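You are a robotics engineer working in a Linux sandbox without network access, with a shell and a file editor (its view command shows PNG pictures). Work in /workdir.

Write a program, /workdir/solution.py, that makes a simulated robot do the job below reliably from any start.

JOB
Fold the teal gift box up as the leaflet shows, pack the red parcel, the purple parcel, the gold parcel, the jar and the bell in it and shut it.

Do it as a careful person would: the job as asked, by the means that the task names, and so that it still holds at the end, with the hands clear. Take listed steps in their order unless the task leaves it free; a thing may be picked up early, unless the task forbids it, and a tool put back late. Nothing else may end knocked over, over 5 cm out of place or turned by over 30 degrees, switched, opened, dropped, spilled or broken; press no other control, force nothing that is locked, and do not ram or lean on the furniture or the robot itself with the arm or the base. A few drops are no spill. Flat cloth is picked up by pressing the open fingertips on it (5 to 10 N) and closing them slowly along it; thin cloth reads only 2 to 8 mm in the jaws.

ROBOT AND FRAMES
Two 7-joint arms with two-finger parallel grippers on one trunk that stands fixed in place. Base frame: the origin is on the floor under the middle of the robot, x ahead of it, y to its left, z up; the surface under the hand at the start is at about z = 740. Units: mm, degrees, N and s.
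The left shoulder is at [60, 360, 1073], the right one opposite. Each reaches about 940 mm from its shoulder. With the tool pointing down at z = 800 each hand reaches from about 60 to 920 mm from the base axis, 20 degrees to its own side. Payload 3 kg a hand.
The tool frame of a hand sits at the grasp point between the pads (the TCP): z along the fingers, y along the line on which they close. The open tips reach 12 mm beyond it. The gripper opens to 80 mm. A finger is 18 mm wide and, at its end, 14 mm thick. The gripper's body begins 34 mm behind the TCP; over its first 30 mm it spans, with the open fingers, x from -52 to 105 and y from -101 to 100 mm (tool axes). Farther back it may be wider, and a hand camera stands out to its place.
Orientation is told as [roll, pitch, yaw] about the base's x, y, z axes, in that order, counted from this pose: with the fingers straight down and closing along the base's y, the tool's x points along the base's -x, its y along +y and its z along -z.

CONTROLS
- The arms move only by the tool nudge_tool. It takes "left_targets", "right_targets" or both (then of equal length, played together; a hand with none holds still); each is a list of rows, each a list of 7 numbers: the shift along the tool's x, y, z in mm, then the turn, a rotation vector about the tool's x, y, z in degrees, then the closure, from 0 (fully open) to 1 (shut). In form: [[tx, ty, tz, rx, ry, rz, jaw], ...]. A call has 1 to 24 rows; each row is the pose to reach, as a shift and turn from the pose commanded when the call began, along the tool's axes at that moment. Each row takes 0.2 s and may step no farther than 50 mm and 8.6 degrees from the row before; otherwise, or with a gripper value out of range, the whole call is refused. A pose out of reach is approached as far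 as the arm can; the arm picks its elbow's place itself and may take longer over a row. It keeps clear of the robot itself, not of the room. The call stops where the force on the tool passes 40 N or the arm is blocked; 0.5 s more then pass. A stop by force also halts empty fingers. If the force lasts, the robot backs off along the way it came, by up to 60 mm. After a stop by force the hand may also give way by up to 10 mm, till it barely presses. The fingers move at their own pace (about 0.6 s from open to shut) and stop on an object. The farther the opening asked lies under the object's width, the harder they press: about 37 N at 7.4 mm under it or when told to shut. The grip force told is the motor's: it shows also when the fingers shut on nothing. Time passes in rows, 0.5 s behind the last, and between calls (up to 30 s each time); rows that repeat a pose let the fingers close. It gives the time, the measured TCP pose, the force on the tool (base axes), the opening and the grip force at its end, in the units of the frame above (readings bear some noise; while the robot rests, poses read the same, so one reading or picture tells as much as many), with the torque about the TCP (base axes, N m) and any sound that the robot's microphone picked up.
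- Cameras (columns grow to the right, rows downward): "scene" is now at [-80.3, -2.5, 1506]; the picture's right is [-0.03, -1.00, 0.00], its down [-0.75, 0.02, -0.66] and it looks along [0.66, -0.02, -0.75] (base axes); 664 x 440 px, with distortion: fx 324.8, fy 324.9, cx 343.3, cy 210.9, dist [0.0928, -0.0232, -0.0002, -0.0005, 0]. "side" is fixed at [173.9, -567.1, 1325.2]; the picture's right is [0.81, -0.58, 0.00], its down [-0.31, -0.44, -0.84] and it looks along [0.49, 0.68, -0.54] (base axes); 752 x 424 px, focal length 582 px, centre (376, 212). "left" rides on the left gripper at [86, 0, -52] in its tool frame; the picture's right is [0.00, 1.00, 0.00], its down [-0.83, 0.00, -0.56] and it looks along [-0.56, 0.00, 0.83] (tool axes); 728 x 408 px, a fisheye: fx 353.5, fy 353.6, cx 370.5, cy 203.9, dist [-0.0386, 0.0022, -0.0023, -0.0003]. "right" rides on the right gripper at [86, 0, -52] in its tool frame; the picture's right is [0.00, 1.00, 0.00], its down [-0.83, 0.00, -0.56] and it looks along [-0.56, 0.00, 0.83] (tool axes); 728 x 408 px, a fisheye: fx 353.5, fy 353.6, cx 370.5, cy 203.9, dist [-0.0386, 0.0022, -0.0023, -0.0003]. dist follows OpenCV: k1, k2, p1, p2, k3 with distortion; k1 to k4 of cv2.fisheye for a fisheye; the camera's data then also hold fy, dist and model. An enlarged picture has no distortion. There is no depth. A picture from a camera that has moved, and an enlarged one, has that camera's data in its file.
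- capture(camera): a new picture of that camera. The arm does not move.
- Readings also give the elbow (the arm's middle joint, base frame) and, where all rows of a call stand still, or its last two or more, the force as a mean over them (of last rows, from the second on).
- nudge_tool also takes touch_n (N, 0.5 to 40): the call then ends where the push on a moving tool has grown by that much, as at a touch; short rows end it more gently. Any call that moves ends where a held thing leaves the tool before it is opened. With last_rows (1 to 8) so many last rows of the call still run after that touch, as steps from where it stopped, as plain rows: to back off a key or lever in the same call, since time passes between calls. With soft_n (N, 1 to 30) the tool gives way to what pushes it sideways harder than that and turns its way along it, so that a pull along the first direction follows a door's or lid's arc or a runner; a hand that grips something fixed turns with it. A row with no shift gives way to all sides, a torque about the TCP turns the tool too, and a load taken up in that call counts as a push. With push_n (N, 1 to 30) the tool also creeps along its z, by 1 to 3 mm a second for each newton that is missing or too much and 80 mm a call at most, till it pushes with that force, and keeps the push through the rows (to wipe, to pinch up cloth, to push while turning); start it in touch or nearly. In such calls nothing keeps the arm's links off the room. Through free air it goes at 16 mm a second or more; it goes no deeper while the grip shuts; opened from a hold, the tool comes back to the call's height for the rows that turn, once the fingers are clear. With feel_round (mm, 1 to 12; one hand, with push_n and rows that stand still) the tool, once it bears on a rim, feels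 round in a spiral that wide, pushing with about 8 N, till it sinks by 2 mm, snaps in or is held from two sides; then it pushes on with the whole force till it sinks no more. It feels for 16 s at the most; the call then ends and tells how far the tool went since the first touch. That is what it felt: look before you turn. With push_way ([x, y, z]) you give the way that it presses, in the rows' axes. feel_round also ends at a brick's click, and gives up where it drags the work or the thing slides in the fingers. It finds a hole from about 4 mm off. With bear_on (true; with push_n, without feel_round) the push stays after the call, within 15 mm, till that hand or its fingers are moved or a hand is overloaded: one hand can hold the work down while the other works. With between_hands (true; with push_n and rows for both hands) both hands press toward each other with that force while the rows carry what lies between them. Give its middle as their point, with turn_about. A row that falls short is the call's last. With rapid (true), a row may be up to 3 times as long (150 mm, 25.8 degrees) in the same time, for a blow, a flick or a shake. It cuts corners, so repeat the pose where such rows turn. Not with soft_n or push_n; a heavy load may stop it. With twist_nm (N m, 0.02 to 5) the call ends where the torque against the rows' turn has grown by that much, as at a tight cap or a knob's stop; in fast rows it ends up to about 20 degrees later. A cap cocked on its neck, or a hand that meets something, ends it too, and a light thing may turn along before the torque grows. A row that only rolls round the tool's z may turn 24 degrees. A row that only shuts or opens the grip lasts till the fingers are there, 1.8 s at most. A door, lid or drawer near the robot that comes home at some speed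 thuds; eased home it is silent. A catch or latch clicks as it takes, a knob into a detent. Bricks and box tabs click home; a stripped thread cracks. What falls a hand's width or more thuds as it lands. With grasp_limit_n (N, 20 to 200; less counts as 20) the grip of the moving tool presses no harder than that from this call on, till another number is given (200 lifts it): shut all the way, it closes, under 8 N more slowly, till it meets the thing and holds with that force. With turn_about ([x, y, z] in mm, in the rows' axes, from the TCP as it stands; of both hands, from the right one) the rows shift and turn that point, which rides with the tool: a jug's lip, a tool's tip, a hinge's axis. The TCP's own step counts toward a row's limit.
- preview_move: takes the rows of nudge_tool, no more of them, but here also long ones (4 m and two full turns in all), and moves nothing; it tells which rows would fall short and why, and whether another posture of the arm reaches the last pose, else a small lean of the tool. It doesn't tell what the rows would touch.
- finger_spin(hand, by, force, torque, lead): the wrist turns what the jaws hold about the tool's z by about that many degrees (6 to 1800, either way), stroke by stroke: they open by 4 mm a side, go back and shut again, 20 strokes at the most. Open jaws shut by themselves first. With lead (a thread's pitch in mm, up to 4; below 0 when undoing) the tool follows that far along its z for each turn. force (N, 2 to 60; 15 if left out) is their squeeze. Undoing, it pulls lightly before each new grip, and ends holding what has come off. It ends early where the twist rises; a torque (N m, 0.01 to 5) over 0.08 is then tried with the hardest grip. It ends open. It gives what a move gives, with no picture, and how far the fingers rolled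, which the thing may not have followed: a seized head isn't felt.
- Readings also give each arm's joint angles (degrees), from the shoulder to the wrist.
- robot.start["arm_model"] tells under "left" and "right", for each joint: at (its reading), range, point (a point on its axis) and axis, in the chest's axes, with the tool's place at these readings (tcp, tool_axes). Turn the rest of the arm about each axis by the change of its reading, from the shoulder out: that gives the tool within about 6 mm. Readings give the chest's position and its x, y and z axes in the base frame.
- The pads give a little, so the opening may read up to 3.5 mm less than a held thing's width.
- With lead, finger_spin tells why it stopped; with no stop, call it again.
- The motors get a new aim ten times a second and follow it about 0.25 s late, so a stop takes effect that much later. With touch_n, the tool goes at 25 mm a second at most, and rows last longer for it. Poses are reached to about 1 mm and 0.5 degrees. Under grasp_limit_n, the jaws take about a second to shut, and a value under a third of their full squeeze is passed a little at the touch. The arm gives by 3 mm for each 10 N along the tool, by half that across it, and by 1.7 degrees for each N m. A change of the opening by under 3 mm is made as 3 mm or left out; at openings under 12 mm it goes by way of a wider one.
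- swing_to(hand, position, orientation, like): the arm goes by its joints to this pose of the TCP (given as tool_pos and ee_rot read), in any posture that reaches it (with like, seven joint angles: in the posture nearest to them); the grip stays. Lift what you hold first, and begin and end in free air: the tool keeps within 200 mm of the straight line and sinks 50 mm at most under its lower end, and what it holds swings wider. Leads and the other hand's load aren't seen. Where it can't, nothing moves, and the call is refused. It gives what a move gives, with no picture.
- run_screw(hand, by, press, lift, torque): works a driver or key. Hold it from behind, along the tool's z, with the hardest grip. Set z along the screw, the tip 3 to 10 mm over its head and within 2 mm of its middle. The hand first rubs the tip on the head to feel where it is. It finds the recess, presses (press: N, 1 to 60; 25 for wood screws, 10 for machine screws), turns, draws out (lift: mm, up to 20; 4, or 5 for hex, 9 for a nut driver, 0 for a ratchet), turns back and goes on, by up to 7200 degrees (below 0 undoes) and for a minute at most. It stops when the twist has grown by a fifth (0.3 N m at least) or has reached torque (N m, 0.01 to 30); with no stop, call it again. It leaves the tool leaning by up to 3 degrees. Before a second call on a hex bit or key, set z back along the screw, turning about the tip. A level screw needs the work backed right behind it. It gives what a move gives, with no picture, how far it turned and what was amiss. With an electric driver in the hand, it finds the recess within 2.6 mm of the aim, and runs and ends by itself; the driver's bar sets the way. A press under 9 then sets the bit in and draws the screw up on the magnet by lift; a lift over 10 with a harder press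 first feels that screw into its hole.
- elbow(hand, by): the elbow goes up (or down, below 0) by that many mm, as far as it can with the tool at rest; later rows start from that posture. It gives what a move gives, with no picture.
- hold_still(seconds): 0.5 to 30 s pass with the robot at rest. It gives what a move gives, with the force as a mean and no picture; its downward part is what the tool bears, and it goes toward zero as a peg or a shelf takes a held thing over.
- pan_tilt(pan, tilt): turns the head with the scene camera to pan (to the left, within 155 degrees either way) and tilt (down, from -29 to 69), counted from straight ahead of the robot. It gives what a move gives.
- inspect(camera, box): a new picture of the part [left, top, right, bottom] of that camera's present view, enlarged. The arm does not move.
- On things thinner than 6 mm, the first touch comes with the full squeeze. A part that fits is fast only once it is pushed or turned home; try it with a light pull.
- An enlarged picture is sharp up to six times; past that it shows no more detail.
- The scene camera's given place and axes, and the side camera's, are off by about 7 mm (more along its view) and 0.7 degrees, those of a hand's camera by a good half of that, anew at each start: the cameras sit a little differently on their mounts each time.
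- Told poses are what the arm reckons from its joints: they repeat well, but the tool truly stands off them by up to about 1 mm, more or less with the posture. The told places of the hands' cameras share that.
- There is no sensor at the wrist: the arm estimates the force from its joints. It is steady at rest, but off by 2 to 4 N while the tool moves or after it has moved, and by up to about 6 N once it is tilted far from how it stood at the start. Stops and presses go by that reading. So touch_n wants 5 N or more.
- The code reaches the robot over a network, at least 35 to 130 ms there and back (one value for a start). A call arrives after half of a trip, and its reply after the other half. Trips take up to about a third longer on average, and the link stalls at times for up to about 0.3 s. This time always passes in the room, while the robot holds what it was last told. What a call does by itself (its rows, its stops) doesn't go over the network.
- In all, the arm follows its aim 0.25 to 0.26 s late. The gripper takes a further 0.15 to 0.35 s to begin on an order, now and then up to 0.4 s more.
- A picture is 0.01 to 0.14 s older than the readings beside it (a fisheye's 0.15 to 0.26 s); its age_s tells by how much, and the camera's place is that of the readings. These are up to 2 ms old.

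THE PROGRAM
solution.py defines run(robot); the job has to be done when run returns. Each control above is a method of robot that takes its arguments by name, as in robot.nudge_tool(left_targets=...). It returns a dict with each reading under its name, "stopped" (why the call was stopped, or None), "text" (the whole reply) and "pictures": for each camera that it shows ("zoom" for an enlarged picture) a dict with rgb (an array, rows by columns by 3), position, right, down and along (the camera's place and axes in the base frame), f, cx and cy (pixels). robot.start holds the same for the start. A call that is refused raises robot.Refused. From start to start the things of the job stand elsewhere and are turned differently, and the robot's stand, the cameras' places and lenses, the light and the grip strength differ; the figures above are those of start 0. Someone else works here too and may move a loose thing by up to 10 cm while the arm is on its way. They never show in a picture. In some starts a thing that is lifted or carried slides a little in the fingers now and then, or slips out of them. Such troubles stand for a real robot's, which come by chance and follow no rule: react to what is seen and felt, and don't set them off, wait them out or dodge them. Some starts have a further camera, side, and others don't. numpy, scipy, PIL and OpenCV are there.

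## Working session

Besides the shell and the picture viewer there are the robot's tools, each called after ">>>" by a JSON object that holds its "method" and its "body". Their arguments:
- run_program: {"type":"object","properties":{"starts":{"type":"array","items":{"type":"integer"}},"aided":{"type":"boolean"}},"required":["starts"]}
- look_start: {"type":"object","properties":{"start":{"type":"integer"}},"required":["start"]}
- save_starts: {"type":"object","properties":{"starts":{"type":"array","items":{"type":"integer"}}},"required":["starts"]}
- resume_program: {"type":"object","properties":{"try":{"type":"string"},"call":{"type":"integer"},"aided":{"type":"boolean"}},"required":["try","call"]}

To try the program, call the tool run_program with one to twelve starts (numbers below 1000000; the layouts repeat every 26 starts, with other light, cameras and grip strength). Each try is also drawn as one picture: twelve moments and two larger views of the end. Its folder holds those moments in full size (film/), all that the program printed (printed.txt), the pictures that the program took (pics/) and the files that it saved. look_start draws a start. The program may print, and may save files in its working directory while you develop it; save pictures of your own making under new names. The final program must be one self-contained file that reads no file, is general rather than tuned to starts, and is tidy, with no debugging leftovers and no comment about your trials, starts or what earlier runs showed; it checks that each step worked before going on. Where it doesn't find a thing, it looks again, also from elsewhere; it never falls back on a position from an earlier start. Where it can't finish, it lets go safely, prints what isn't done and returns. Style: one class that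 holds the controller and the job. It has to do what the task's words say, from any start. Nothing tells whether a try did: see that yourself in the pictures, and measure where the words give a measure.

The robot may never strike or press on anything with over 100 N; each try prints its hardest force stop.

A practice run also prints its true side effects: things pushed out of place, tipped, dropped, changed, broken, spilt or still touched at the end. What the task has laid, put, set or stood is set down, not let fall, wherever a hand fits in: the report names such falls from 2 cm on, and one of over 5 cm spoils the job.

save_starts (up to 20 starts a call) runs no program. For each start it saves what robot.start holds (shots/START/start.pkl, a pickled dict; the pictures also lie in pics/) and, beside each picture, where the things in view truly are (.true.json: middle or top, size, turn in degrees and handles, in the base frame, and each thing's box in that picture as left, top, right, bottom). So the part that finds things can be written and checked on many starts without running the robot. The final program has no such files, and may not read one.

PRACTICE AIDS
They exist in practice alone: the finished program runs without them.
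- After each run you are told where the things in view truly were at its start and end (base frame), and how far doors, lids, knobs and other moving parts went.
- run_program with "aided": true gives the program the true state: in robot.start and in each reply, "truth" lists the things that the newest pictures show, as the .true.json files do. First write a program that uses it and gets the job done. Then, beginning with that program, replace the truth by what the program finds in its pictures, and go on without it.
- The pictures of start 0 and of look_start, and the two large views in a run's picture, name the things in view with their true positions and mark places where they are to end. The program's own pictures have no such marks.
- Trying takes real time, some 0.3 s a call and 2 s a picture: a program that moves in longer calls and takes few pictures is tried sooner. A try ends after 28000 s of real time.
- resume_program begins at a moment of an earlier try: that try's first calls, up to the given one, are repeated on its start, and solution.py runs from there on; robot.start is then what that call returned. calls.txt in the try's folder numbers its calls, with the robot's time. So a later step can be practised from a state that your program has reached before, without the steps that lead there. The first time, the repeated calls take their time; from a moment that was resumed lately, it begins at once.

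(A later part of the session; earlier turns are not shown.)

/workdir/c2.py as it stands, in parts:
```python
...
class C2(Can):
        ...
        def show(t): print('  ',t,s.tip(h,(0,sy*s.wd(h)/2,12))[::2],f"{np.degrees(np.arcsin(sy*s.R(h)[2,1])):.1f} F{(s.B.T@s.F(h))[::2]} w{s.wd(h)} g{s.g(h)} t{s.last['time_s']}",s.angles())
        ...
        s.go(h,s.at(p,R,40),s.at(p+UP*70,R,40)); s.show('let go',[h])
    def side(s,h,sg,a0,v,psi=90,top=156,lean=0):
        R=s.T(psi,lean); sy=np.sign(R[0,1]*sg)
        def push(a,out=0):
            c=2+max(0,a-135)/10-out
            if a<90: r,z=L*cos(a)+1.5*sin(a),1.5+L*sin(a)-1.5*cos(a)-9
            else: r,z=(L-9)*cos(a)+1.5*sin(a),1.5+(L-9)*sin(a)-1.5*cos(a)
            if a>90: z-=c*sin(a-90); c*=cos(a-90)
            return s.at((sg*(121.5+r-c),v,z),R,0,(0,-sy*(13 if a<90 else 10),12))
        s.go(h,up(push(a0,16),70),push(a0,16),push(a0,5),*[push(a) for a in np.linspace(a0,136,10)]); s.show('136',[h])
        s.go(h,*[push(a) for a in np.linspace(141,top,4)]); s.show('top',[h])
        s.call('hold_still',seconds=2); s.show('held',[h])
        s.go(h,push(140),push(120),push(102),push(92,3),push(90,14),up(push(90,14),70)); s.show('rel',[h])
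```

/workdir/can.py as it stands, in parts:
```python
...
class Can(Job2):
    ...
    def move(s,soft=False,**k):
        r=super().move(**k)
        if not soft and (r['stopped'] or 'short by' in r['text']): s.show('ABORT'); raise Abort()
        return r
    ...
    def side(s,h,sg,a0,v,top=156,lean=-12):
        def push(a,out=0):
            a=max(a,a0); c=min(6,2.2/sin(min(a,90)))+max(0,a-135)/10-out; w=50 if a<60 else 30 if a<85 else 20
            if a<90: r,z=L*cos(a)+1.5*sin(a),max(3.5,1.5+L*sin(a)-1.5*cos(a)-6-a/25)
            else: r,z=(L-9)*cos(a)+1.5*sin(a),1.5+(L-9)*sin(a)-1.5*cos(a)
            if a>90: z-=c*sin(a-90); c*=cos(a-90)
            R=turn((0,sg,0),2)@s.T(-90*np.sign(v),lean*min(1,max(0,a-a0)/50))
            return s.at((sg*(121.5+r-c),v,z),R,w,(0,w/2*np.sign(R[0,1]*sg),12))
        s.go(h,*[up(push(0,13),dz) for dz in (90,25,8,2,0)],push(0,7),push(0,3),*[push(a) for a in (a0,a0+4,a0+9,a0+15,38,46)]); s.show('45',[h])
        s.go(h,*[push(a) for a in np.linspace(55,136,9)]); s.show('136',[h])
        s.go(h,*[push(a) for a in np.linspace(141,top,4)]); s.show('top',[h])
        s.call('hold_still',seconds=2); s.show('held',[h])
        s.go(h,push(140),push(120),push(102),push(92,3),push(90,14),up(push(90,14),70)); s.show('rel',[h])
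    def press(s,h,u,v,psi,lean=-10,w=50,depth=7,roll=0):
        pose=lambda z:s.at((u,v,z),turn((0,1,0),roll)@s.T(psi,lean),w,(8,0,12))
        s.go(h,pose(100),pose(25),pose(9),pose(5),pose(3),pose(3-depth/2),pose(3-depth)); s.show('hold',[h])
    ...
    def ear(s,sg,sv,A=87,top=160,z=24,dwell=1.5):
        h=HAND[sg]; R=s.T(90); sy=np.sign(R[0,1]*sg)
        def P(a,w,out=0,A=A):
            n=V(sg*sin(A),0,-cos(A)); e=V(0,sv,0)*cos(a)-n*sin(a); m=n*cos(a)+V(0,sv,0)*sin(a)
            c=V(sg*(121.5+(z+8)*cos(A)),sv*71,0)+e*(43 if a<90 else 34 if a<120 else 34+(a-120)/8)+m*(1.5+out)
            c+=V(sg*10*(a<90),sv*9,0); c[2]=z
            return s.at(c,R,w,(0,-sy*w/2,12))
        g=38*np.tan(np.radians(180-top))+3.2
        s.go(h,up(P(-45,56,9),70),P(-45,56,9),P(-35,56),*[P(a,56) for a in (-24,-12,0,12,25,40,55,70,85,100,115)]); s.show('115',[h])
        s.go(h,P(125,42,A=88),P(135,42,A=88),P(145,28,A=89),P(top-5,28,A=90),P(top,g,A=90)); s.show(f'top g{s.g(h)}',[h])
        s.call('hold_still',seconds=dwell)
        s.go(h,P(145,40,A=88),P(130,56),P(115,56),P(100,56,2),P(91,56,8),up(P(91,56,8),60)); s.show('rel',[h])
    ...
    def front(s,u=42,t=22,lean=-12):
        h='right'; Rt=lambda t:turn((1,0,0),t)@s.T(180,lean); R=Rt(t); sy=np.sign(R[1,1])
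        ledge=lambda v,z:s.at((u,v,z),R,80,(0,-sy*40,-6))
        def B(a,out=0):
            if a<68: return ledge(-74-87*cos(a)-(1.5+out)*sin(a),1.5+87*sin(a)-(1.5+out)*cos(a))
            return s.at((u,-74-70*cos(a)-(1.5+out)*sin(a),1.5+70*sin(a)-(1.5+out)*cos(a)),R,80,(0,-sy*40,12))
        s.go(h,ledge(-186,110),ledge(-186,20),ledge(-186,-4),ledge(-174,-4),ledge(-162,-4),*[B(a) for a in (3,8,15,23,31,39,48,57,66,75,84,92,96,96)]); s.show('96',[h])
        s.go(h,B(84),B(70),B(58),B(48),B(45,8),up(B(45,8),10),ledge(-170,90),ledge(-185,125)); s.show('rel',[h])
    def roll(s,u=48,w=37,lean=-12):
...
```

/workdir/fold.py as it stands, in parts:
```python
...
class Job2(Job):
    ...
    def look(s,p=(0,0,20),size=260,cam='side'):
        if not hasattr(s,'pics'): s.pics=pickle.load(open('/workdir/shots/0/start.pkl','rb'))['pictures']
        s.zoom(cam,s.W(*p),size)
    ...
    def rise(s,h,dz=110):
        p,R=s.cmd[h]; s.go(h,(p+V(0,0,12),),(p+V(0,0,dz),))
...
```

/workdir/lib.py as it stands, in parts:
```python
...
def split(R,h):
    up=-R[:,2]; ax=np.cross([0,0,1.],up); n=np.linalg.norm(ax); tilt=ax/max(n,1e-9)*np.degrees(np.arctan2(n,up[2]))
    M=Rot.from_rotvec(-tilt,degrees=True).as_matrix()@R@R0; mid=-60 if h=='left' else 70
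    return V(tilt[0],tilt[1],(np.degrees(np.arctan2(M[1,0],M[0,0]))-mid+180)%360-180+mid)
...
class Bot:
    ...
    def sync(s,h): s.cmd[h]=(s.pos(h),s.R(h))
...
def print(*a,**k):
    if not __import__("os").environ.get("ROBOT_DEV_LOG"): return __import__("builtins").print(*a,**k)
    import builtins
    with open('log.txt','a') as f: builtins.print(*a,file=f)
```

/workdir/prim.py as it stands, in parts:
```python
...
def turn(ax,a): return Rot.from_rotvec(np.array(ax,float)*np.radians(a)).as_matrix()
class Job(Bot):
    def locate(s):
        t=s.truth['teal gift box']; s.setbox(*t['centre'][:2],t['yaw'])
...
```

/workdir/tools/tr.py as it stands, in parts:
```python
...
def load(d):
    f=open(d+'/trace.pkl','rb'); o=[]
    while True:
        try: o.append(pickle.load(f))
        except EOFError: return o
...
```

```bash
cd /workdir; ./q 230; ./m 1 '*zoom' 2 750
```

```text
17:08:11
== 047_start0
#2 hold: l [-49.7 82.7 16.8] F[ 0.5 -4.2 20.3] w79.8 j[22, -8, 15, -76] || LBE=88.1 LS=86.2 RFE=88.8 LLW=0.8 RBE=88.5 LFE=88.5 box[480, 186, 741] y-91.0 t0
#3 96: r [ 32.4 -36.1 98.5] F[ 1.8 -3.3 1.1] w80.1 j[8, -60, 12, 13] || IW=4.5 WT=6.5 FW=90.6 RFE=90.5 RS=83.7 box[481, 186, 741] y-90.0 t0
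#4 rel: r [ 28.8 -144.9 134.7] F[ 2.8 1.2 -3.1] w80.1 j[9, -61, 16, 24] || IW=1.4 WT=1.4 FW=43.6 box[481, 186, 741] y-90.0 t0
#5 90: r [ 33.2 -100.8 96.2] F[-0.3 -1.8 -1.8] w36.7 j[29, -33, 16, -10] || IW=4.5 WT=5.8 FW=90.6 box[481, 186, 741] y-90.0 t0
#6 over (90, 46, 35, 5, 10): r [ 33.5 -75.6 84.7] F[ 1.5 -7.3 -1.5] w36.1 j[28, -33, 17, -12] || IW=12.7 WT=34.5 FW=92.2 RFE=108.9 LS=85.4 box[483, 186, 741] y-90.0 t0
#7 over (90, 70, 36, 12, 10): r [ 33.2 -63.5 69.3] F[ 3.9 -3.9 1.9] w36.7 j[15, -43, 11, -2] || WT=48.1 IW=11.7 FW=99.1 RFE=145.9 LS=72.7 RS=76.7 box[483, 186, 741] y-90.0 t0
#8 over (90, 90, 27, 16, 0): r [ 32.8 -62.9 64.5] F[ 9.9 -10.3 22.2] w36.4 j[4, -51, 7, 8] || WT=53.6 IW=9.4 RFE=140.1 LS=71.7 RS=75.5 box[483, 186, 741] y-90.0 t0
 stopped: stopped in row 2 (right hand): the force on the tool passed its limit at 40 N (the readings are from after the stop)
#9 ABORT: l [-48.8 86.1 17. ] F[-1. 0.8 4.4] w79.8 j[22, -8, 16, -75] | r [ 32.2 -61.5 65. ] F[2.7 0.7 3.6] w37.0 j[5, -51, 7, 7] || WT=57.2 IW=8.1 FW=96.6 RFE=125.0 LS=74.8 box[486, 186, 741] y-90.0 t0Traceback (most recent call last):
  File "/workdir/./m", line 14, in <module>
    cv2.imwrite('/workdir/view/m.png',np.vstack([np.hstack(ims[i:i+cols]) for i in range(0,len(ims),cols)])); print(d,len(fs))
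                                      ~~~~~~~~~^^^^^^^^^^^^^^^^^^^^^^^^^^^^^^^^^^^^^^^^^^^^^^^^^^^^^^^^^^^^
    return _nx.concatenate(arrs, 0, dtype=dtype, casting=casting)
           ~~~~~~~~~~~~~~~^^^^^^^^^^^^^^^^^^^^^^^^^^^^^^^^^^^^^^^
ValueError: need at least one array to concatenate
```

```bash
cd /workdir
sed -i 's/s.go(h,up(P(-45,56,9),70),P(-45,56,9),P(-35,56),\*\[P(a,56) for a in (-24,-12,0,12/s.go(h,up(P(-60,64,9),70),P(-60,64,9),P(-48,60),*[P(a,56) for a in (-36,-24,-12,0,12/' can.py
sed -i "s/def side(s,h,sg,a0,v,psi=90,top=156,lean=0)/def side(s,h,sg,a0,v,psi=90,top=158,lean=0,dwell=8)/; s/s.call('hold_still',seconds=2); s.show('held',\[h\])/s.call('hold_still',seconds=dwell); s.show('held',[h])/" c2.py
cat > solution.py <<'E'
import sys,os; sys.path.insert(0,'/workdir'); os.environ['ROBOT_DEV_LOG']='1'
from c2 import *
def run(robot):
    try: main(C2(robot))
    except Abort: pass
def main(s):
    s.locate(); s.cmd['left']=(s.pos('left')-UP*6,s.R('left')); s.jaw['left']=J(50)
    s.side('right',1,59,-20); s.locate()
    s.ear(1,-1); s.locate(); s.ear(1,1); s.locate()
    s.rise('left',70); s.go('left',s.at((-170,0,110),s.T(90),0))
    s.press('right',55,0,180); s.locate()
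    s.side('left',-1,59,-20); s.locate()
    s.ear(-1,1); s.locate(); s.ear(-1,-1); s.locate(); s.look()
    s.rise('right',100); s.sync('right')
    s.move(right=[s.at((120,-150,130),s.T(180),80)],left=[s.at((-80,30,120),s.T(0),80)]); s.locate()
    s.press('left',-55,82,0,lean=-10,w=80,depth=8); s.locate()
    s.front(30,lean=-14); s.locate(); s.look((0,-70,20),120); s.roll(30,lean=-14); s.look()
E
```

```text
(no output)
```

>>> {"method": "resume_program", "body": {"try": "044_start0", "call": 34, "aided": true}}

```text
start 0: the program ran to its end; ended at 195 s after 47 calls; force stops 0; side effects: wish box is still touched; wish box inner is still touched; wish box lid is still touched; picture: runs/048_start0/film.png
truly, at the start (base frame, mm): teal gift box middle [568.0, 123.0, 741.0], turned 4.0 degrees; red parcel middle [501.0, -100.0, 757.0], turned 152.0 degrees; teal gift box inside top [568.0, 125.0, 743.0], turned 4.0 degrees; purple parcel middle [614.0, -102.0, 757.0], turned -93.0 degrees; gold parcel middle [708.0, -207.0, 757.0], turned -125.0 degrees; jar middle [551.0, -200.0, 756.0], turned 7.0 degrees; bell middle [725.0, -69.0, 757.0], turned 180.0 degrees; teal gift box right back ear middle [705.0, 229.0, 741.0], turned to 0.0 degrees (shut 90.0, open 0.0); red saddle middle [598.0, -345.0, 760.0], turned -5.0 degrees; teal gift box back wall middle [561.0, 220.0, 741.0], turned to -0.0 degrees (shut 90.0, open 0.0); teal gift box right lid wing middle [688.0, 323.0, 741.0], turned to 0.0 degrees (shut 90.0, open 0.0); teal gift box lid middle [555.0, 311.0, 741.0], turned to 0.0 degrees (shut 90.0, open 0.0); teal gift box right side middle [712.0, 133.0, 741.0], turned to 0.0 degrees (shut 90.0, open 0.0); wooden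 elephant middle [714.0, -452.0, 791.0], turned -86.0 degrees; red wheel with axle middle [598.0, -470.0, 768.0], turned -69.0 degrees; yellow seat middle [503.0, -345.0, 751.0], turned 3.0 degrees
truly, at the end (base frame, mm): teal gift box middle [482.0, 187.0, 741.0], turned -90.0 degrees; red parcel middle [500.0, -101.0, 757.0], turned 153.0 degrees; teal gift box inside top [484.0, 187.0, 743.0], turned -90.0 degrees; purple parcel middle [618.0, -100.0, 757.0], turned -97.0 degrees; gold parcel middle [708.0, -207.0, 757.0], turned -125.0 degrees; jar middle [551.0, -200.0, 756.0], turned 7.0 degrees; bell middle [725.0, -69.0, 757.0], turned 180.0 degrees; teal gift box inner wall middle [424.0, 187.0, 769.0], turned to 67.3 degrees (shut 90.0, open 0.0); teal gift box front wall middle [407.0, 187.0, 764.0], turned to 87.4 degrees (shut 90.0, open 0.0); teal gift box wall top middle [410.0, 187.0, 787.0], turned to 83.1 degrees (shut 90.0, open 0.0); teal gift box left back ear middle [553.0, 283.0, 764.0], turned to 89.2 degrees (shut 90.0, open 0.0); teal gift box back wall middle [579.0, 187.0, 741.0], turned to 0.0 degrees (shut 90.0, open 0.0); teal gift box right front ear middle [411.0, 94.0, 764.0], turned to 89.5 degrees (shut 90.0, open 0.0); teal gift box left side middle [482.0, 308.0, 764.0], turned to 90.0 degrees (shut 90.0, open 0.0); teal gift box right side middle [482.0, 65.0, 764.0], turned to 90.0 degrees (shut 90.0, open 0.0); teal gift box lid middle [670.0, 187.0, 741.0], turned to -0.0 degrees (shut 90.0, open 0.0)
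truly, parts that move: teal gift box right back ear turns from 90 (shut) to 0 (open) degrees: 0 at the start, -73.6 to 159.1 on the way, 88.9 at the end; teal gift box back wall turns from 90 (shut) to 0 (open) degrees: -0 at the start, -0.3 to 0.1 on the way, 0 at the end; teal gift box right lid wing turns from 90 (shut) to 0 (open) degrees: 0 at the start, 0 to 0.5 on the way, 0.5 at the end; teal gift box lid turns from 90 (shut) to 0 (open) degrees: 0 at the start, -0.1 to 0.1 on the way, -0 at the end; teal gift box right side turns from 90 (shut) to 0 (open) degrees: 0 at the start, 0 to 159.2 on the way, 90 at the end; teal gift box left side turns from 90 (shut) to 0 (open) degrees: 0 at the start, 0 to 159.9 on the way, 90 at the end; teal gift box left back ear turns from 90 (shut) to 0 (open) degrees: 0 at the start, -75.9 to 160.3 on the way, 89.2 at the end; teal gift box left front ear turns from 90 (shut) to 0 (open) degrees: 0 at the start, -76 to 158.6 on the way, 88.1 at the end
```

```bash
cd /workdir; ./q 230; ./m 1 '*zoom' 2 750
```

```text
17:16:03
== 048_start0
#1 136: r [108.2 -19.4 38.1] F[ 9.6 -0.6 3.2] w0.0 j[6, -7, 29, 53] || RS=138.0 RFE=-5.6 LS=59.2 RBE=-5.6 box[479, 186, 741] y-90.0 t0
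#2 top: r [101.6 -18.8 31. ] F[17.1 -3.9 18.3] w0.0 j[6, -7, 29, 53] || RS=149.3 RFE=-33.7 RBE=-33.7 box[479, 187, 741] y-90.0 t0
#3 held: r [ 99.3 -18.9 26.9] F[10.5 -0.4 9.6] w0.0 j[6, -8, 28, 53] || RS=159.2 RFE=-73.7 RBE=-73.6 box[479, 188, 741] y-90.0 t0
#4 rel: r [145.3 -20. 118.8] F[-0.7 -1.4 -1.1] w0.0 j[8, -5, 34, 48] || RS=94.2 RFE=-41.0 RBE=-41.1 box[479, 188, 741] y-90.0 t0
#5 115: r [119.1 -66.9 36.3] F[-2.6 -2.5 -0.9] w56.6 j[6, -8, 24, 56] || RFE=116.3 RS=91.9 box[479, 187, 741] y-90.0 t0
#6 top g1.3: r [115.3 -44.2 35.1] F[ 0.2 -1.8 -0.7] w14.8 j[6, -7, 26, 54] || RFE=161.9 RS=90.6 box[479, 187, 741] y-90.0 t0
#8 rel: r [117. -88.8 95.8] F[-0.8 -0.2 -1.4] w56.0 j[8, -6, 30, 56] || RFE=88.0 RS=86.4 box[479, 187, 741] y-90.0 t0
#9 115: r [120.1 66.7 35.5] F[-0.3 1.2 -2.1] w56.0 j[4, -5, 34, 44] || RBE=116.3 RS=89.8 box[479, 187, 741] y-90.0 t0
#10 top g0.3: r [115. 44.4 35.5] F[-1.1 3. -2.9] w17.1 j[4, -5, 33, 46] || RBE=159.1 RS=88.6 box[479, 187, 741] y-90.0 t0
#12 rel: r [117.8 89.2 94.7] F[-0.5 -0.3 -1.7] w56.0 j[5, -4, 42, 42] || RBE=89.0 RS=84.1 box[479, 187, 741] y-90.0 t0
#15 hold: r [48.1 0.5 16.9] F[ 5.3 -4.6 15.1] w49.8 j[21, -21, 23, -29] || box[479, 187, 741] y-90.0 t0
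#16 136: l [-108.6 -20.7 38.4] F[-9.5 -1.2 7.1] w0.0 j[12, -19, 10, 23] || LS=138.5 LFE=-6.2 LBE=-6.2 box[479, 188, 741] y-90.0 t0
#17 top: l [-102.7 -20.7 30.7] F[-17.4 -4.5 21.7] w0.0 j[10, -20, 8, 25] || LS=150.6 LFE=-38.6 LBE=-38.6 box[480, 187, 741] y-90.0 t0
#18 held: l [-100.6 -20.5 26.8] F[-10.4 -1. 11.4] w0.0 j[10, -21, 8, 26] || LS=159.9 LFE=-76.0 LBE=-75.9 box[480, 187, 741] y-90.0 t0
#19 rel: l [-146. -21.5 117.4] F[0.2 0.2 0.1] w0.0 j[24, 0, 22, 3] || LS=94.6 LFE=-42.6 LBE=-42.6 box[480, 187, 741] y-90.0 t0
#20 115: l [-120.5 66. 34.7] F[0.6 1.1 0.4] w56.0 j[14, -19, 18, 20] || LBE=118.8 LS=91.8 LLW=0.9 box[480, 187, 741] y-90.0 t0
#21 top g0.7: l [-116.3 42.9 35.1] F[0.6 2. 0.3] w17.1 j[13, -19, 15, 21] || LBE=160.3 LS=87.0 box[480, 187, 741] y-90.0 t0
#23 rel: l [-118.3 87.6 94.3] F[0.7 1. 1.2] w56.3 j[18, -12, 27, 15] || LBE=89.3 LS=85.9 box[480, 187, 741] y-90.0 t0
#24 115: l [-119.8 -68.2 34.8] F[-0.3 -0.4 1.7] w56.3 j[7, -19, 4, 22] || LFE=113.4 LS=91.3 box[480, 187, 741] y-90.0 t0
#25 top g0.7: l [-115.5 -44.9 34.6] F[-2.3 0.9 -0.4] w16.8 j[9, -18, 7, 22] || LFE=158.5 LS=89.7 box[480, 187, 741] y-90.0 t0
#27 rel: l [-117.9 -89.8 94.5] F[0.8 2.7 0.7] w55.7 j[26, 6, 14, 5] || LFE=88.2 LS=88.0 box[480, 187, 741] y-90.0 t0
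#31 hold: l [-49.4 82.4 16.6] F[-0.1 -4.4 25. ] w79.8 j[22, -8, 15, -76] || box[480, 187, 741] y-90.0 t0
#32 96: r [ 32.5 -37.3 99.2] F[ 1.3 -3.5 -0.3] w80.1 j[8, -60, 11, 12] || IW=4.6 WT=6.0 FW=90.6 RFE=90.4 box[481, 186, 741] y-90.0 t0
#33 rel: r [ 29.2 -145.3 135.8] F[ 0.7 2.4 -1.5] w80.1 j[8, -62, 14, 23] || IW=1.4 WT=1.4 FW=43.7 RFE=88.0 box[481, 186, 741] y-90.0 t0
#35 90: r [ 33.1 -99.7 96.6] F[ 2.3 -2.7 -3.4] w37.0 j[29, -32, 17, -11] || IW=5.5 WT=7.0 FW=90.6 RFE=90.4 box[481, 187, 741] y-90.0 t0
#36 over (90, 46, 35, 5, 10): r [ 32.2 -75.2 85.9] F[ 3. -6.9 1.1] w36.7 j[28, -33, 17, -13] || IW=12.7 WT=36.1 FW=91.5 RFE=102.9 box[482, 187, 741] y-90.0 t0
#37 over (90, 70, 36, 12, 10): r [ 31.9 -64.6 69.7] F[ 3.3 -4.6 1.3] w37.0 j[15, -43, 10, -3] || WT=58.8 IW=11.8 box[482, 187, 741] y-90.0 t0
#38 over (90, 90, 27, 16, 0): r [ 31.7 -62.3 60. ] F[ 3.6 -4.8 11.7] w37.0 j[5, -50, 6, 6] || WT=65.5 IW=20.3 box[482, 187, 741] y-90.0 t0
#39 over (90, 112, 28, 12, 0): r [ 31.3 -62.6 54.7] F[ 7. -8.3 21.5] w37.0 j[11, -46, 9, 0] || WT=58.3 IW=44.3 RFE=101.2 RS=85.7 box[482, 187, 741] y-90.0 t0
#40 over (90, 135, 36, 0, 0): r [ 32.5 -58.7 34.9] F[1.5 1. 2.5] w37.5 j[29, -33, 18, -16] || IW=40.3 WT=96.1 FW=89.4 RFE=89.6 RS=89.9 LS=89.9 box[482, 187, 741] y-90.0 t0
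#42 w28 g3.9: r [ 32.3 -59.7 32.8] F[0.9 0.3 4.5] w28.6 j[29, -33, 17, -16] || IW=47.0 WT=97.7 box[482, 187, 741] y-90.0 t0
#43 w20 g11.7: r [ 32.2 -63.2 30.5] F[0.5 2. 4.3] w21.8 j[28, -34, 16, -15] || IW=59.5 box[482, 187, 741] y-90.0 t0
#44 w12 g28.6: r [ 32.2 -64.9 30.7] F[-0.2 5.4 8.4] w19.6 j[27, -35, 15, -14] || IW=66.2 FW=88.6 WT=93.6 box[482, 187, 741] y-90.0 t0
#45 shut g34.2: r [ 32.1 -65.4 30.7] F[-0.1 4.6 8.4] w18.5 j[27, -35, 15, -14] || IW=72.1 WT=89.4 box[482, 187, 741] y-90.0 t0
#46 open: r [ 32. -64.4 33.3] F[0.3 2.2 0.3] w29.7 j[25, -36, 14, -13] || IW=67.3 FW=87.4 WT=83.1 box[482, 187, 741] y-90.0 t0
/workdir/runs/048_start0 4
```

View /workdir/view/m.png

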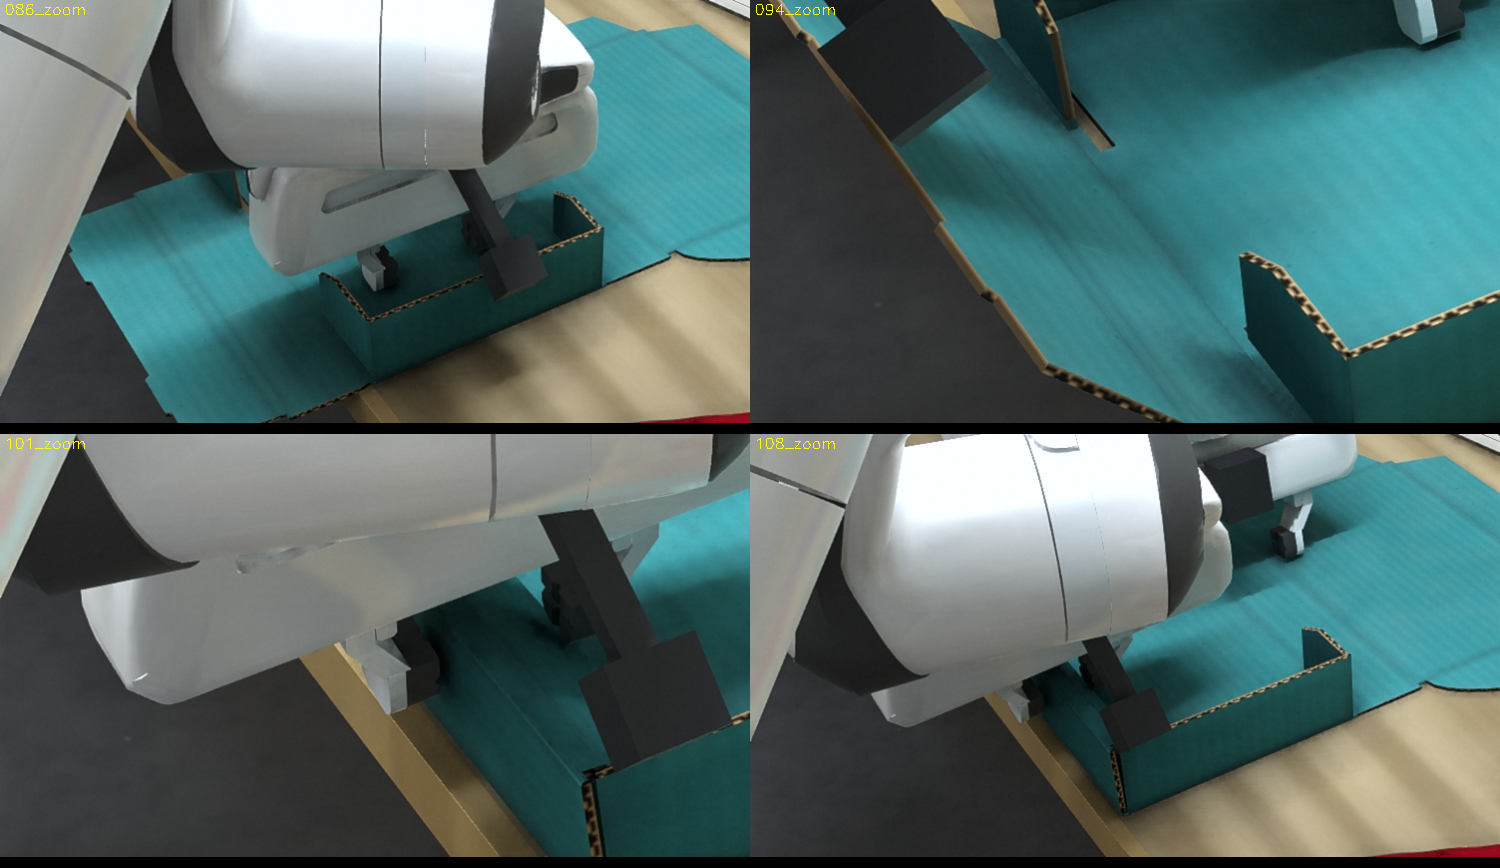

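```bash
cd /workdir
cat > solution.py <<'E'
import sys,os; sys.path.insert(0,'/workdir'); os.environ['ROBOT_DEV_LOG']='1'
from c2 import *
def run(robot):
    try: main(C2(robot))
    except Abort: pass
def main(s):
    s.locate(); s.jaw['right']=J(37); h='right'
    s.rise('left',90); s.go('left',s.at((-220,60,140),s.T(0),80))
    P=lambda w,z,wc=None,t=0,u=30:s.at((u,-75.5+w/2,z),turn((1,0,0),t)@s.T(180),w if wc is None else wc,(0,0,12))
    s.go(h,P(37,21)); s.show('upright',[h])
    s.go(h,P(33,17,30),P(30,14),P(27,11,23),P(24,8,23),P(23,7)); s.show(f'23 g{s.g(h)}',[h])
    s.go(h,P(20,7,0),P(18,6.5,0),P(18,6.5,0),P(18,6.5,0),grasp_limit_n=20); s.show(f'lim20 g{s.g(h)}',[h])
    s.go(h,P(s.wd(h),6.5,0)); s.show(f'lim20 g{s.g(h)}',[h])
    if s.wd(h)>12:
        w=s.wd(h)
        for t in (8,0,-8,0):
            s.go(h,P(w,7,0,t),turn=4); s.show(f't{t} g{s.g(h)}',[h]); w=s.wd(h)
    if s.wd(h)>12:
        s.go(h,P(w,6.5,w+3),P(w,6.5,0),P(w-4,6.5,0),P(w-4,6.5,0),grasp_limit_n=200); s.show(f'full g{s.g(h)}',[h])
    s.go(h,P(s.wd(h),8,40)); s.show('open',[h]); s.look((0,-70,20),120)
    print(s.last['text'])
E
```

```text
(no output)
```

>>> {"method": "resume_program", "body": {"try": "048_start0", "call": 74, "aided": true}}

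```text
start 0: the program ran to its end; ended at 206 s after 13 calls; force stops 0; side effects: wish box front is still touched; wish box inner is still touched; picture: runs/049_start0/film.png
truly, at the start (base frame, mm): teal gift box middle [568.0, 123.0, 741.0], turned 4.0 degrees; red parcel middle [501.0, -100.0, 757.0], turned 152.0 degrees; teal gift box inside top [568.0, 125.0, 743.0], turned 4.0 degrees; purple parcel middle [614.0, -102.0, 757.0], turned -93.0 degrees; gold parcel middle [708.0, -207.0, 757.0], turned -125.0 degrees; jar middle [551.0, -200.0, 756.0], turned 7.0 degrees; bell middle [725.0, -69.0, 757.0], turned 180.0 degrees; teal gift box right back ear middle [705.0, 229.0, 741.0], turned to 0.0 degrees (shut 90.0, open 0.0); red saddle middle [598.0, -345.0, 760.0], turned -5.0 degrees; teal gift box back wall middle [561.0, 220.0, 741.0], turned to -0.0 degrees (shut 90.0, open 0.0); teal gift box right lid wing middle [688.0, 323.0, 741.0], turned to 0.0 degrees (shut 90.0, open 0.0); teal gift box lid middle [555.0, 311.0, 741.0], turned to 0.0 degrees (shut 90.0, open 0.0); teal gift box right side middle [712.0, 133.0, 741.0], turned to 0.0 degrees (shut 90.0, open 0.0); wooden elephant middle [714.0, -452.0, 791.0], turned -86.0 degrees; red wheel with axle middle [598.0, -470.0, 768.0], turned -69.0 degrees; yellow seat middle [503.0, -345.0, 751.0], turned 3.0 degrees
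truly, at the end (base frame, mm): teal gift box middle [477.0, 187.0, 741.0], turned -90.0 degrees; red parcel middle [500.0, -101.0, 757.0], turned 153.0 degrees; teal gift box inside top [479.0, 187.0, 743.0], turned -90.0 degrees; purple parcel middle [618.0, -100.0, 757.0], turned -97.0 degrees; gold parcel middle [708.0, -207.0, 757.0], turned -125.0 degrees; jar middle [551.0, -200.0, 756.0], turned 7.0 degrees; bell middle [725.0, -69.0, 757.0], turned 180.0 degrees; teal gift box front wall middle [391.0, 188.0, 761.0], turned to 59.5 degrees (shut 90.0, open 0.0); teal gift box inner wall middle [405.0, 187.0, 788.0], turned to 58.4 degrees (shut 90.0, open 0.0); teal gift box wall top middle [382.0, 188.0, 783.0], turned to 58.7 degrees (shut 90.0, open 0.0); teal gift box right front ear middle [405.0, 95.0, 764.0], turned to 88.0 degrees (shut 90.0, open 0.0); teal gift box right side middle [476.0, 66.0, 764.0], turned to 90.0 degrees (shut 90.0, open 0.0); teal gift box left front ear middle [406.0, 280.0, 764.0], turned to 88.2 degrees (shut 90.0, open 0.0); teal gift box right back ear middle [548.0, 91.0, 764.0], turned to 88.0 degrees (shut 90.0, open 0.0); teal gift box left side middle [478.0, 309.0, 764.0], turned to 90.0 degrees (shut 90.0, open 0.0); teal gift box left back ear middle [549.0, 283.0, 764.0], turned to 88.4 degrees (shut 90.0, open 0.0)
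truly, parts that move: teal gift box right back ear turns from 90 (shut) to 0 (open) degrees: 0 at the start, -73.6 to 159.1 on the way, 88 at the end; teal gift box back wall turns from 90 (shut) to 0 (open) degrees: -0 at the start, -0 to 0.1 on the way, 0 at the end; teal gift box right lid wing turns from 90 (shut) to 0 (open) degrees: 0 at the start, 0 to 0.5 on the way, 0.5 at the end; teal gift box lid turns from 90 (shut) to 0 (open) degrees: 0 at the start, -0.1 to 0 on the way, -0 at the end; teal gift box right side turns from 90 (shut) to 0 (open) degrees: 0 at the start, 0 to 159.2 on the way, 90 at the end; teal gift box left side turns from 90 (shut) to 0 (open) degrees: 59.2 at the start, 59.2 to 159.9 on the way, 90 at the end; teal gift box left back ear turns from 90 (shut) to 0 (open) degrees: 0.1 at the start, -75.9 to 160.3 on the way, 88.4 at the end; teal gift box front wall turns from 90 (shut) to 0 (open) degrees: -0 at the start, -0.2 to 91.5 on the way, 59.5 at the end
```

```bash
cd /workdir; ./q 230 | head -30; python - <<'E'
import pickle,glob
f=open(sorted(glob.glob('/workdir/runs/*'))[-1]+'/trace.pkl','rb')
try:
    while 1:
        n,k,r=pickle.load(f); print([ (a,b) for a,b in r.items() if 'sound' in a or 'hear' in a],[l for l in r['text'].split('\n') if 'click' in l])
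except EOFError: pass
E
```

```text
17:21:31
== 049_start0
#3 upright: r [ 30.2 -58. 31.1] F[ 0.6 -1.3 0.5] w37.5 j[27, -32, 37, -15] || IW=39.2 FW=88.8 WT=97.0 RFE=89.5 RS=90.0 LFE=89.5 RBE=88.8 LS=90.0 box[482, 187, 741] y-91.0 t0
#4 23 g7.4: r [ 29.1 -63. 23.4] F[ 2.4 3.6 12.4] w24.1 j[26, -33, 35, -13] || IW=60.7 LBE=88.9 box[483, 188, 741] y-90.0 t0
#5 lim20 g17.6: r [ 29.1 -63.4 23.2] F[ 2.4 6.3 13.3] w23.2 j[25, -33, 35, -13] || IW=62.2 WT=96.3 box[483, 188, 741] y-90.0 t0
#6 lim20 g18.3: r [ 29.1 -63.4 23.2] F[ 4.1 -0. 14.8] w23.2 j[25, -33, 35, -13] || box[483, 188, 741] y-90.0 t0
#7 t8 g18.2: r [ 29.1 -64.9 21.7] F[ 0.3 2.1 11.4] w22.7 j[20, -40, 30, -5] || IW=63.3 WT=95.5 box[483, 188, 742] y-90.0 t0
#8 t0 g19.9: r [ 28.9 -63.7 22.8] F[ 0.2 -0.6 9.5] w23.0 j[25, -33, 34, -13] || box[482, 188, 741] y-90.0 t0
#9 t-8 g21.3: r [ 28.9 -62.6 23.6] F[ 2.9 -1.1 12.8] w24.9 j[30, -27, 41, -20] || IW=71.5 FW=90.6 WT=88.0 box[482, 188, 741] y-90.0 t0
#10 t0 g17.4: r [ 28.8 -63.9 22.4] F[ 0.7 -1.9 10.3] w21.3 j[26, -32, 35, -13] || IW=75.7 FW=89.0 WT=86.7 box[483, 188, 741] y-90.0 t0
#11 full g36.9: r [ 30.1 -67.6 16.1] F[-1.1 0.2 0.8] w9.0 j[25, -32, 35, -13] || FW=89.9 IW=108.6 WT=71.6 RBE=88.0 box[485, 187, 742] y-90.0 t0
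#12 open: r [ 30.6 -72.6 16.5] F[-1.6 -0.5 -1.5] w40.0 j[25, -32, 35, -13] || FW=59.6 IW=58.4 WT=58.7 RFE=88.0 LFE=88.2 box[477, 187, 742] y-90.0 t0
time_s: 205.8
left_tool_pos: [540.1, 407.8, 869.7]
left_ee_rot: [0.1, -0.2, -90.1]
left_wrist_force: [1, 0.2, 1.4]
left_moment: [-0.3, 0.16, 0.1]
left_gripper_width: 79.8
left_grip_force: 0.0
left_joint angles: [-30.3, 10.6, 23.7, 140.9, -8.1, 29.6, -90]
left_elbow: [191.1, 398, 1370]
right_tool_pos: [409.4, 156.4, 756.5]
right_ee_rot: [0.3, -0.1, 89.8]
right_wrist_force: [-0.5, 1.6, -1.5]
right_moment: [-0.16, -0.23, -0.07]
right_gripper_width: 40.0
right_grip_force: 0.1
right_joint angles: [30.1, 46.1, 25.9, 106.6, -32.8, 35, -13.2]
right_elbow: [282.8, -188.9, 1239.2]
right joints allow a turn about the tool's z of: [180, -210]
[] []
[] []
[] []
[] []
[] []
[] []
[] []
[] []
[] []
[] []
[] []
[] []
[] []
```

```bash
cd /workdir
cat > solution.py <<'E'
import sys,os; sys.path.insert(0,'/workdir'); os.environ['ROBOT_DEV_LOG']='1'
from c2 import *
def run(robot):
    try: main(C2(robot))
    except Abort: pass
def main(s):
    s.locate(); s.jaw['right']=J(37); h='right'
    s.rise('left',90); s.go('left',s.at((-220,60,140),s.T(0),80))
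    P=lambda w,z,wc=None,t=0,lean=0,u=30:s.at((u,-75.5+w/2,z),turn((1,0,0),t)@s.T(180,lean),w if wc is None else wc,(0,0,12))
    def show(t): s.show(f'{t} g{s.g(h)}',[h]); print([l for l in s.last['text'].split('\n') if 'click' in l or 'ound' in l])
    s.go(h,P(37,21),P(33,17,30),P(30,14),P(27,13,23),P(24,12,23),P(23,12)); show('23')
    s.go(h,P(20,12,0),P(18,12,0),P(18,12,0),P(18,12,0),grasp_limit_n=20); show('lim20')
    w=s.wd(h)
    s.go(h,P(w,15,0),P(w-1,18,0)); show('lift')
    for t in (12,-12,12,-12,0):
        if s.wd(h)<11: break
        s.go(h,P(s.wd(h),14,0,t),turn=6); show(f't{t}')
    if s.wd(h)>11:
        s.go(h,P(w,12,s.wd(h)+1),P(w-3,12,0),P(w-5,12,0),P(10,12,0),grasp_limit_n=200); show('full')
    s.go(h,P(10,12,6.5),P(10,12,6.5),grasp_limit_n=200); show('ease')
    s.go(h,P(10,2,6.5),step=2); show('down')
    s.go(h,P(10,4,6.5,0,8),P(10,4,6.5,0,14),P(10,1,6.5,0,16),turn=3,step=2,soft=True); show('palm')
    s.go(h,P(10,5,12.5,0,14)); show('12')
    s.go(h,P(10,12,30,0,0)); show('open'); s.look((0,-70,20),120)
E
```

```text
(no output)
```

>>> {"method": "resume_program", "body": {"try": "048_start0", "call": 74, "aided": true}}

```text
start 0: the program ran to its end; ended at 216 s after 17 calls; force stops 0; side effects: none; picture: runs/050_start0/film.png
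truly, at the start (base frame, mm): teal gift box middle [568.0, 123.0, 741.0], turned 4.0 degrees; red parcel middle [501.0, -100.0, 757.0], turned 152.0 degrees; teal gift box inside top [568.0, 125.0, 743.0], turned 4.0 degrees; purple parcel middle [614.0, -102.0, 757.0], turned -93.0 degrees; gold parcel middle [708.0, -207.0, 757.0], turned -125.0 degrees; jar middle [551.0, -200.0, 756.0], turned 7.0 degrees; bell middle [725.0, -69.0, 757.0], turned 180.0 degrees; teal gift box right back ear middle [705.0, 229.0, 741.0], turned to 0.0 degrees (shut 90.0, open 0.0); red saddle middle [598.0, -345.0, 760.0], turned -5.0 degrees; teal gift box back wall middle [561.0, 220.0, 741.0], turned to -0.0 degrees (shut 90.0, open 0.0); teal gift box right lid wing middle [688.0, 323.0, 741.0], turned to 0.0 degrees (shut 90.0, open 0.0); teal gift box lid middle [555.0, 311.0, 741.0], turned to 0.0 degrees (shut 90.0, open 0.0); teal gift box right side middle [712.0, 133.0, 741.0], turned to 0.0 degrees (shut 90.0, open 0.0); wooden elephant middle [714.0, -452.0, 791.0], turned -86.0 degrees; red wheel with axle middle [598.0, -470.0, 768.0], turned -69.0 degrees; yellow seat middle [503.0, -345.0, 751.0], turned 3.0 degrees
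truly, at the end (base frame, mm): teal gift box middle [481.0, 191.0, 742.0], turned -90.0 degrees; red parcel middle [500.0, -101.0, 757.0], turned 153.0 degrees; teal gift box inside top [483.0, 191.0, 743.0], turned -90.0 degrees; purple parcel middle [618.0, -100.0, 757.0], turned -97.0 degrees; gold parcel middle [708.0, -207.0, 757.0], turned -125.0 degrees; jar middle [551.0, -200.0, 756.0], turned 7.0 degrees; bell middle [725.0, -69.0, 757.0], turned 180.0 degrees; teal gift box front wall middle [407.0, 191.0, 764.0], turned to 89.4 degrees (shut 90.0, open 0.0); teal gift box inner wall middle [414.0, 191.0, 765.0], turned to 93.0 degrees (shut 90.0, open 0.0); teal gift box wall top middle [410.0, 191.0, 787.0], turned to 86.1 degrees (shut 90.0, open 0.0); teal gift box right front ear middle [410.0, 98.0, 765.0], turned to 89.6 degrees (shut 90.0, open 0.0); teal gift box right side middle [481.0, 70.0, 764.0], turned to 89.0 degrees (shut 90.0, open 0.0); teal gift box left front ear middle [410.0, 285.0, 765.0], turned to 89.6 degrees (shut 90.0, open 0.0); teal gift box left side middle [480.0, 313.0, 764.0], turned to 89.0 degrees (shut 90.0, open 0.0); teal gift box right back ear middle [553.0, 95.0, 764.0], turned to 88.1 degrees (shut 90.0, open 0.0); teal gift box left back ear middle [552.0, 288.0, 764.0], turned to 88.5 degrees (shut 90.0, open 0.0)
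truly, parts that move: teal gift box right back ear turns from 90 (shut) to 0 (open) degrees: 0 at the start, 0 to 88.8 on the way, 88.1 at the end; teal gift box back wall turns from 90 (shut) to 0 (open) degrees: -0 at the start, -0 to -0 on the way, 0 at the end; teal gift box right lid wing turns from 90 (shut) to 0 (open) degrees: 0 at the start, 0 to 0 on the way, 0 at the end; teal gift box lid turns from 90 (shut) to 0 (open) degrees: 0 at the start, 0 to 0 on the way, -0 at the end; teal gift box right side turns from 90 (shut) to 0 (open) degrees: 0 at the start, 0 to 90 on the way, 89 at the end; teal gift box inner wall turns from 90 (shut) to 0 (open) degrees: 40.3 at the start, 38.2 to 108.3 on the way, 93 at the end; teal gift box wall top turns from 90 (shut) to 0 (open) degrees: 96.1 at the start, 72 to 97.3 on the way, 86.1 at the end; teal gift box front wall turns from 90 (shut) to 0 (open) degrees: 89.4 at the start, 88.5 to 90.6 on the way, 89.4 at the end
```

```bash
cd /workdir; ./q 230 | grep -v '^\[\]'
```

```text
17:24:10
== 050_start0
#3 23 g2.8: r [ 29.4 -63.2 24.9] F[1.6 3.1 6.8] w23.5 j[26, -32, 35, -14] || IW=60.6 FW=88.7 WT=97.3 RFE=89.5 RS=90.0 LFE=89.5 RBE=88.6 LS=90.0 LBE=88.9 box[483, 188, 741] y-90.0 t0
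#4 lim20 g18.2: r [ 29.7 -65.7 25.1] F[1. 2.6 5.1] w22.7 j[26, -33, 35, -13] || IW=62.8 WT=95.9 box[481, 188, 741] y-90.0 t0
#5 lift g17.7: r [ 29.5 -66.2 27.8] F[ 0.1 -0.5 -0.3] w22.4 j[26, -32, 36, -14] || IW=63.7 WT=95.2 box[480, 188, 743] y-90.0 t1
#6 t12 g17.3: r [ 29.6 -68.5 26.6] F[0.3 0.6 3.2] w21.0 j[17, -44, 29, 0] || IW=64.5 box[481, 188, 747] y-90.0 t5
#7 t-12 g21.2: r [ 28.2 -63.7 28. ] F[ 1. -3. 8.9] w24.6 j[32, -24, 44, -23] || IW=72.1 FW=90.6 WT=87.5 RFE=92.3 LFE=92.3 box[482, 189, 741] y-90.0 t0
#8 t12 g16.9: r [ 28.7 -67.7 26.5] F[-0.9 -0.5 4.6] w18.5 j[16, -43, 29, 0] || IW=77.3 FW=88.5 WT=86.1 RFE=89.5 LFE=89.5 box[483, 188, 747] y-90.0 t5
#9 t-12 g20.7: r [ 29. -64.3 28.5] F[ 0.4 -2. 7.2] w22.1 j[32, -23, 44, -24] || IW=84.2 FW=90.6 WT=79.7 RFE=92.4 LFE=92.4 box[483, 189, 741] y-90.0 t0
#10 t0 g18.3: r [ 28.7 -65.7 26.9] F[-0.1 -3.2 6. ] w16.8 j[25, -31, 35, -14] || IW=89.5 FW=89.4 WT=77.5 RFE=89.6 LFE=89.6 box[483, 189, 741] y-90.0 t0
#11 full g36.4: r [ 30.1 -72.3 21.2] F[-0.2 -0.6 -1.7] w9.0 j[25, -31, 35, -14] || IW=108.3 WT=72.0 RS=88.8 LS=88.8 box[480, 188, 742] y-90.0 t0
#12 ease g12.2: r [ 30. -72.3 21.2] F[-0. -1. -1.8] w9.2 j[25, -31, 35, -14] || box[480, 188, 742] y-90.0 t0
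#13 down g13.2: r [ 29.1 -71.6 19.2] F[ 4.1 -4.5 15.3] w9.5 j[25, -31, 34, -14] || IW=100.4 WT=80.1 box[481, 189, 741] y-90.0 t0 heard: click, click
['heard: click, click']
#14 palm g13.1: r [ 25.7 -70.2 18.4] F[ 9.1 -3.6 16.1] w9.5 j[22, -31, 54, -13] || IW=95.2 WT=85.4 box[482, 194, 741] y-90.0 t0
#15 12 g0.1: r [ 25.6 -70.5 18.5] F[ 0.7 -0. 6.3] w12.3 j[22, -31, 53, -13] || IW=93.1 box[482, 193, 742] y-90.0 t0
#16 open g0.1: r [ 30.1 -72.5 20.9] F[-0.2 -0.9 -3.7] w30.5 j[26, -32, 35, -13] || box[481, 191, 742] y-90.0 t0
```

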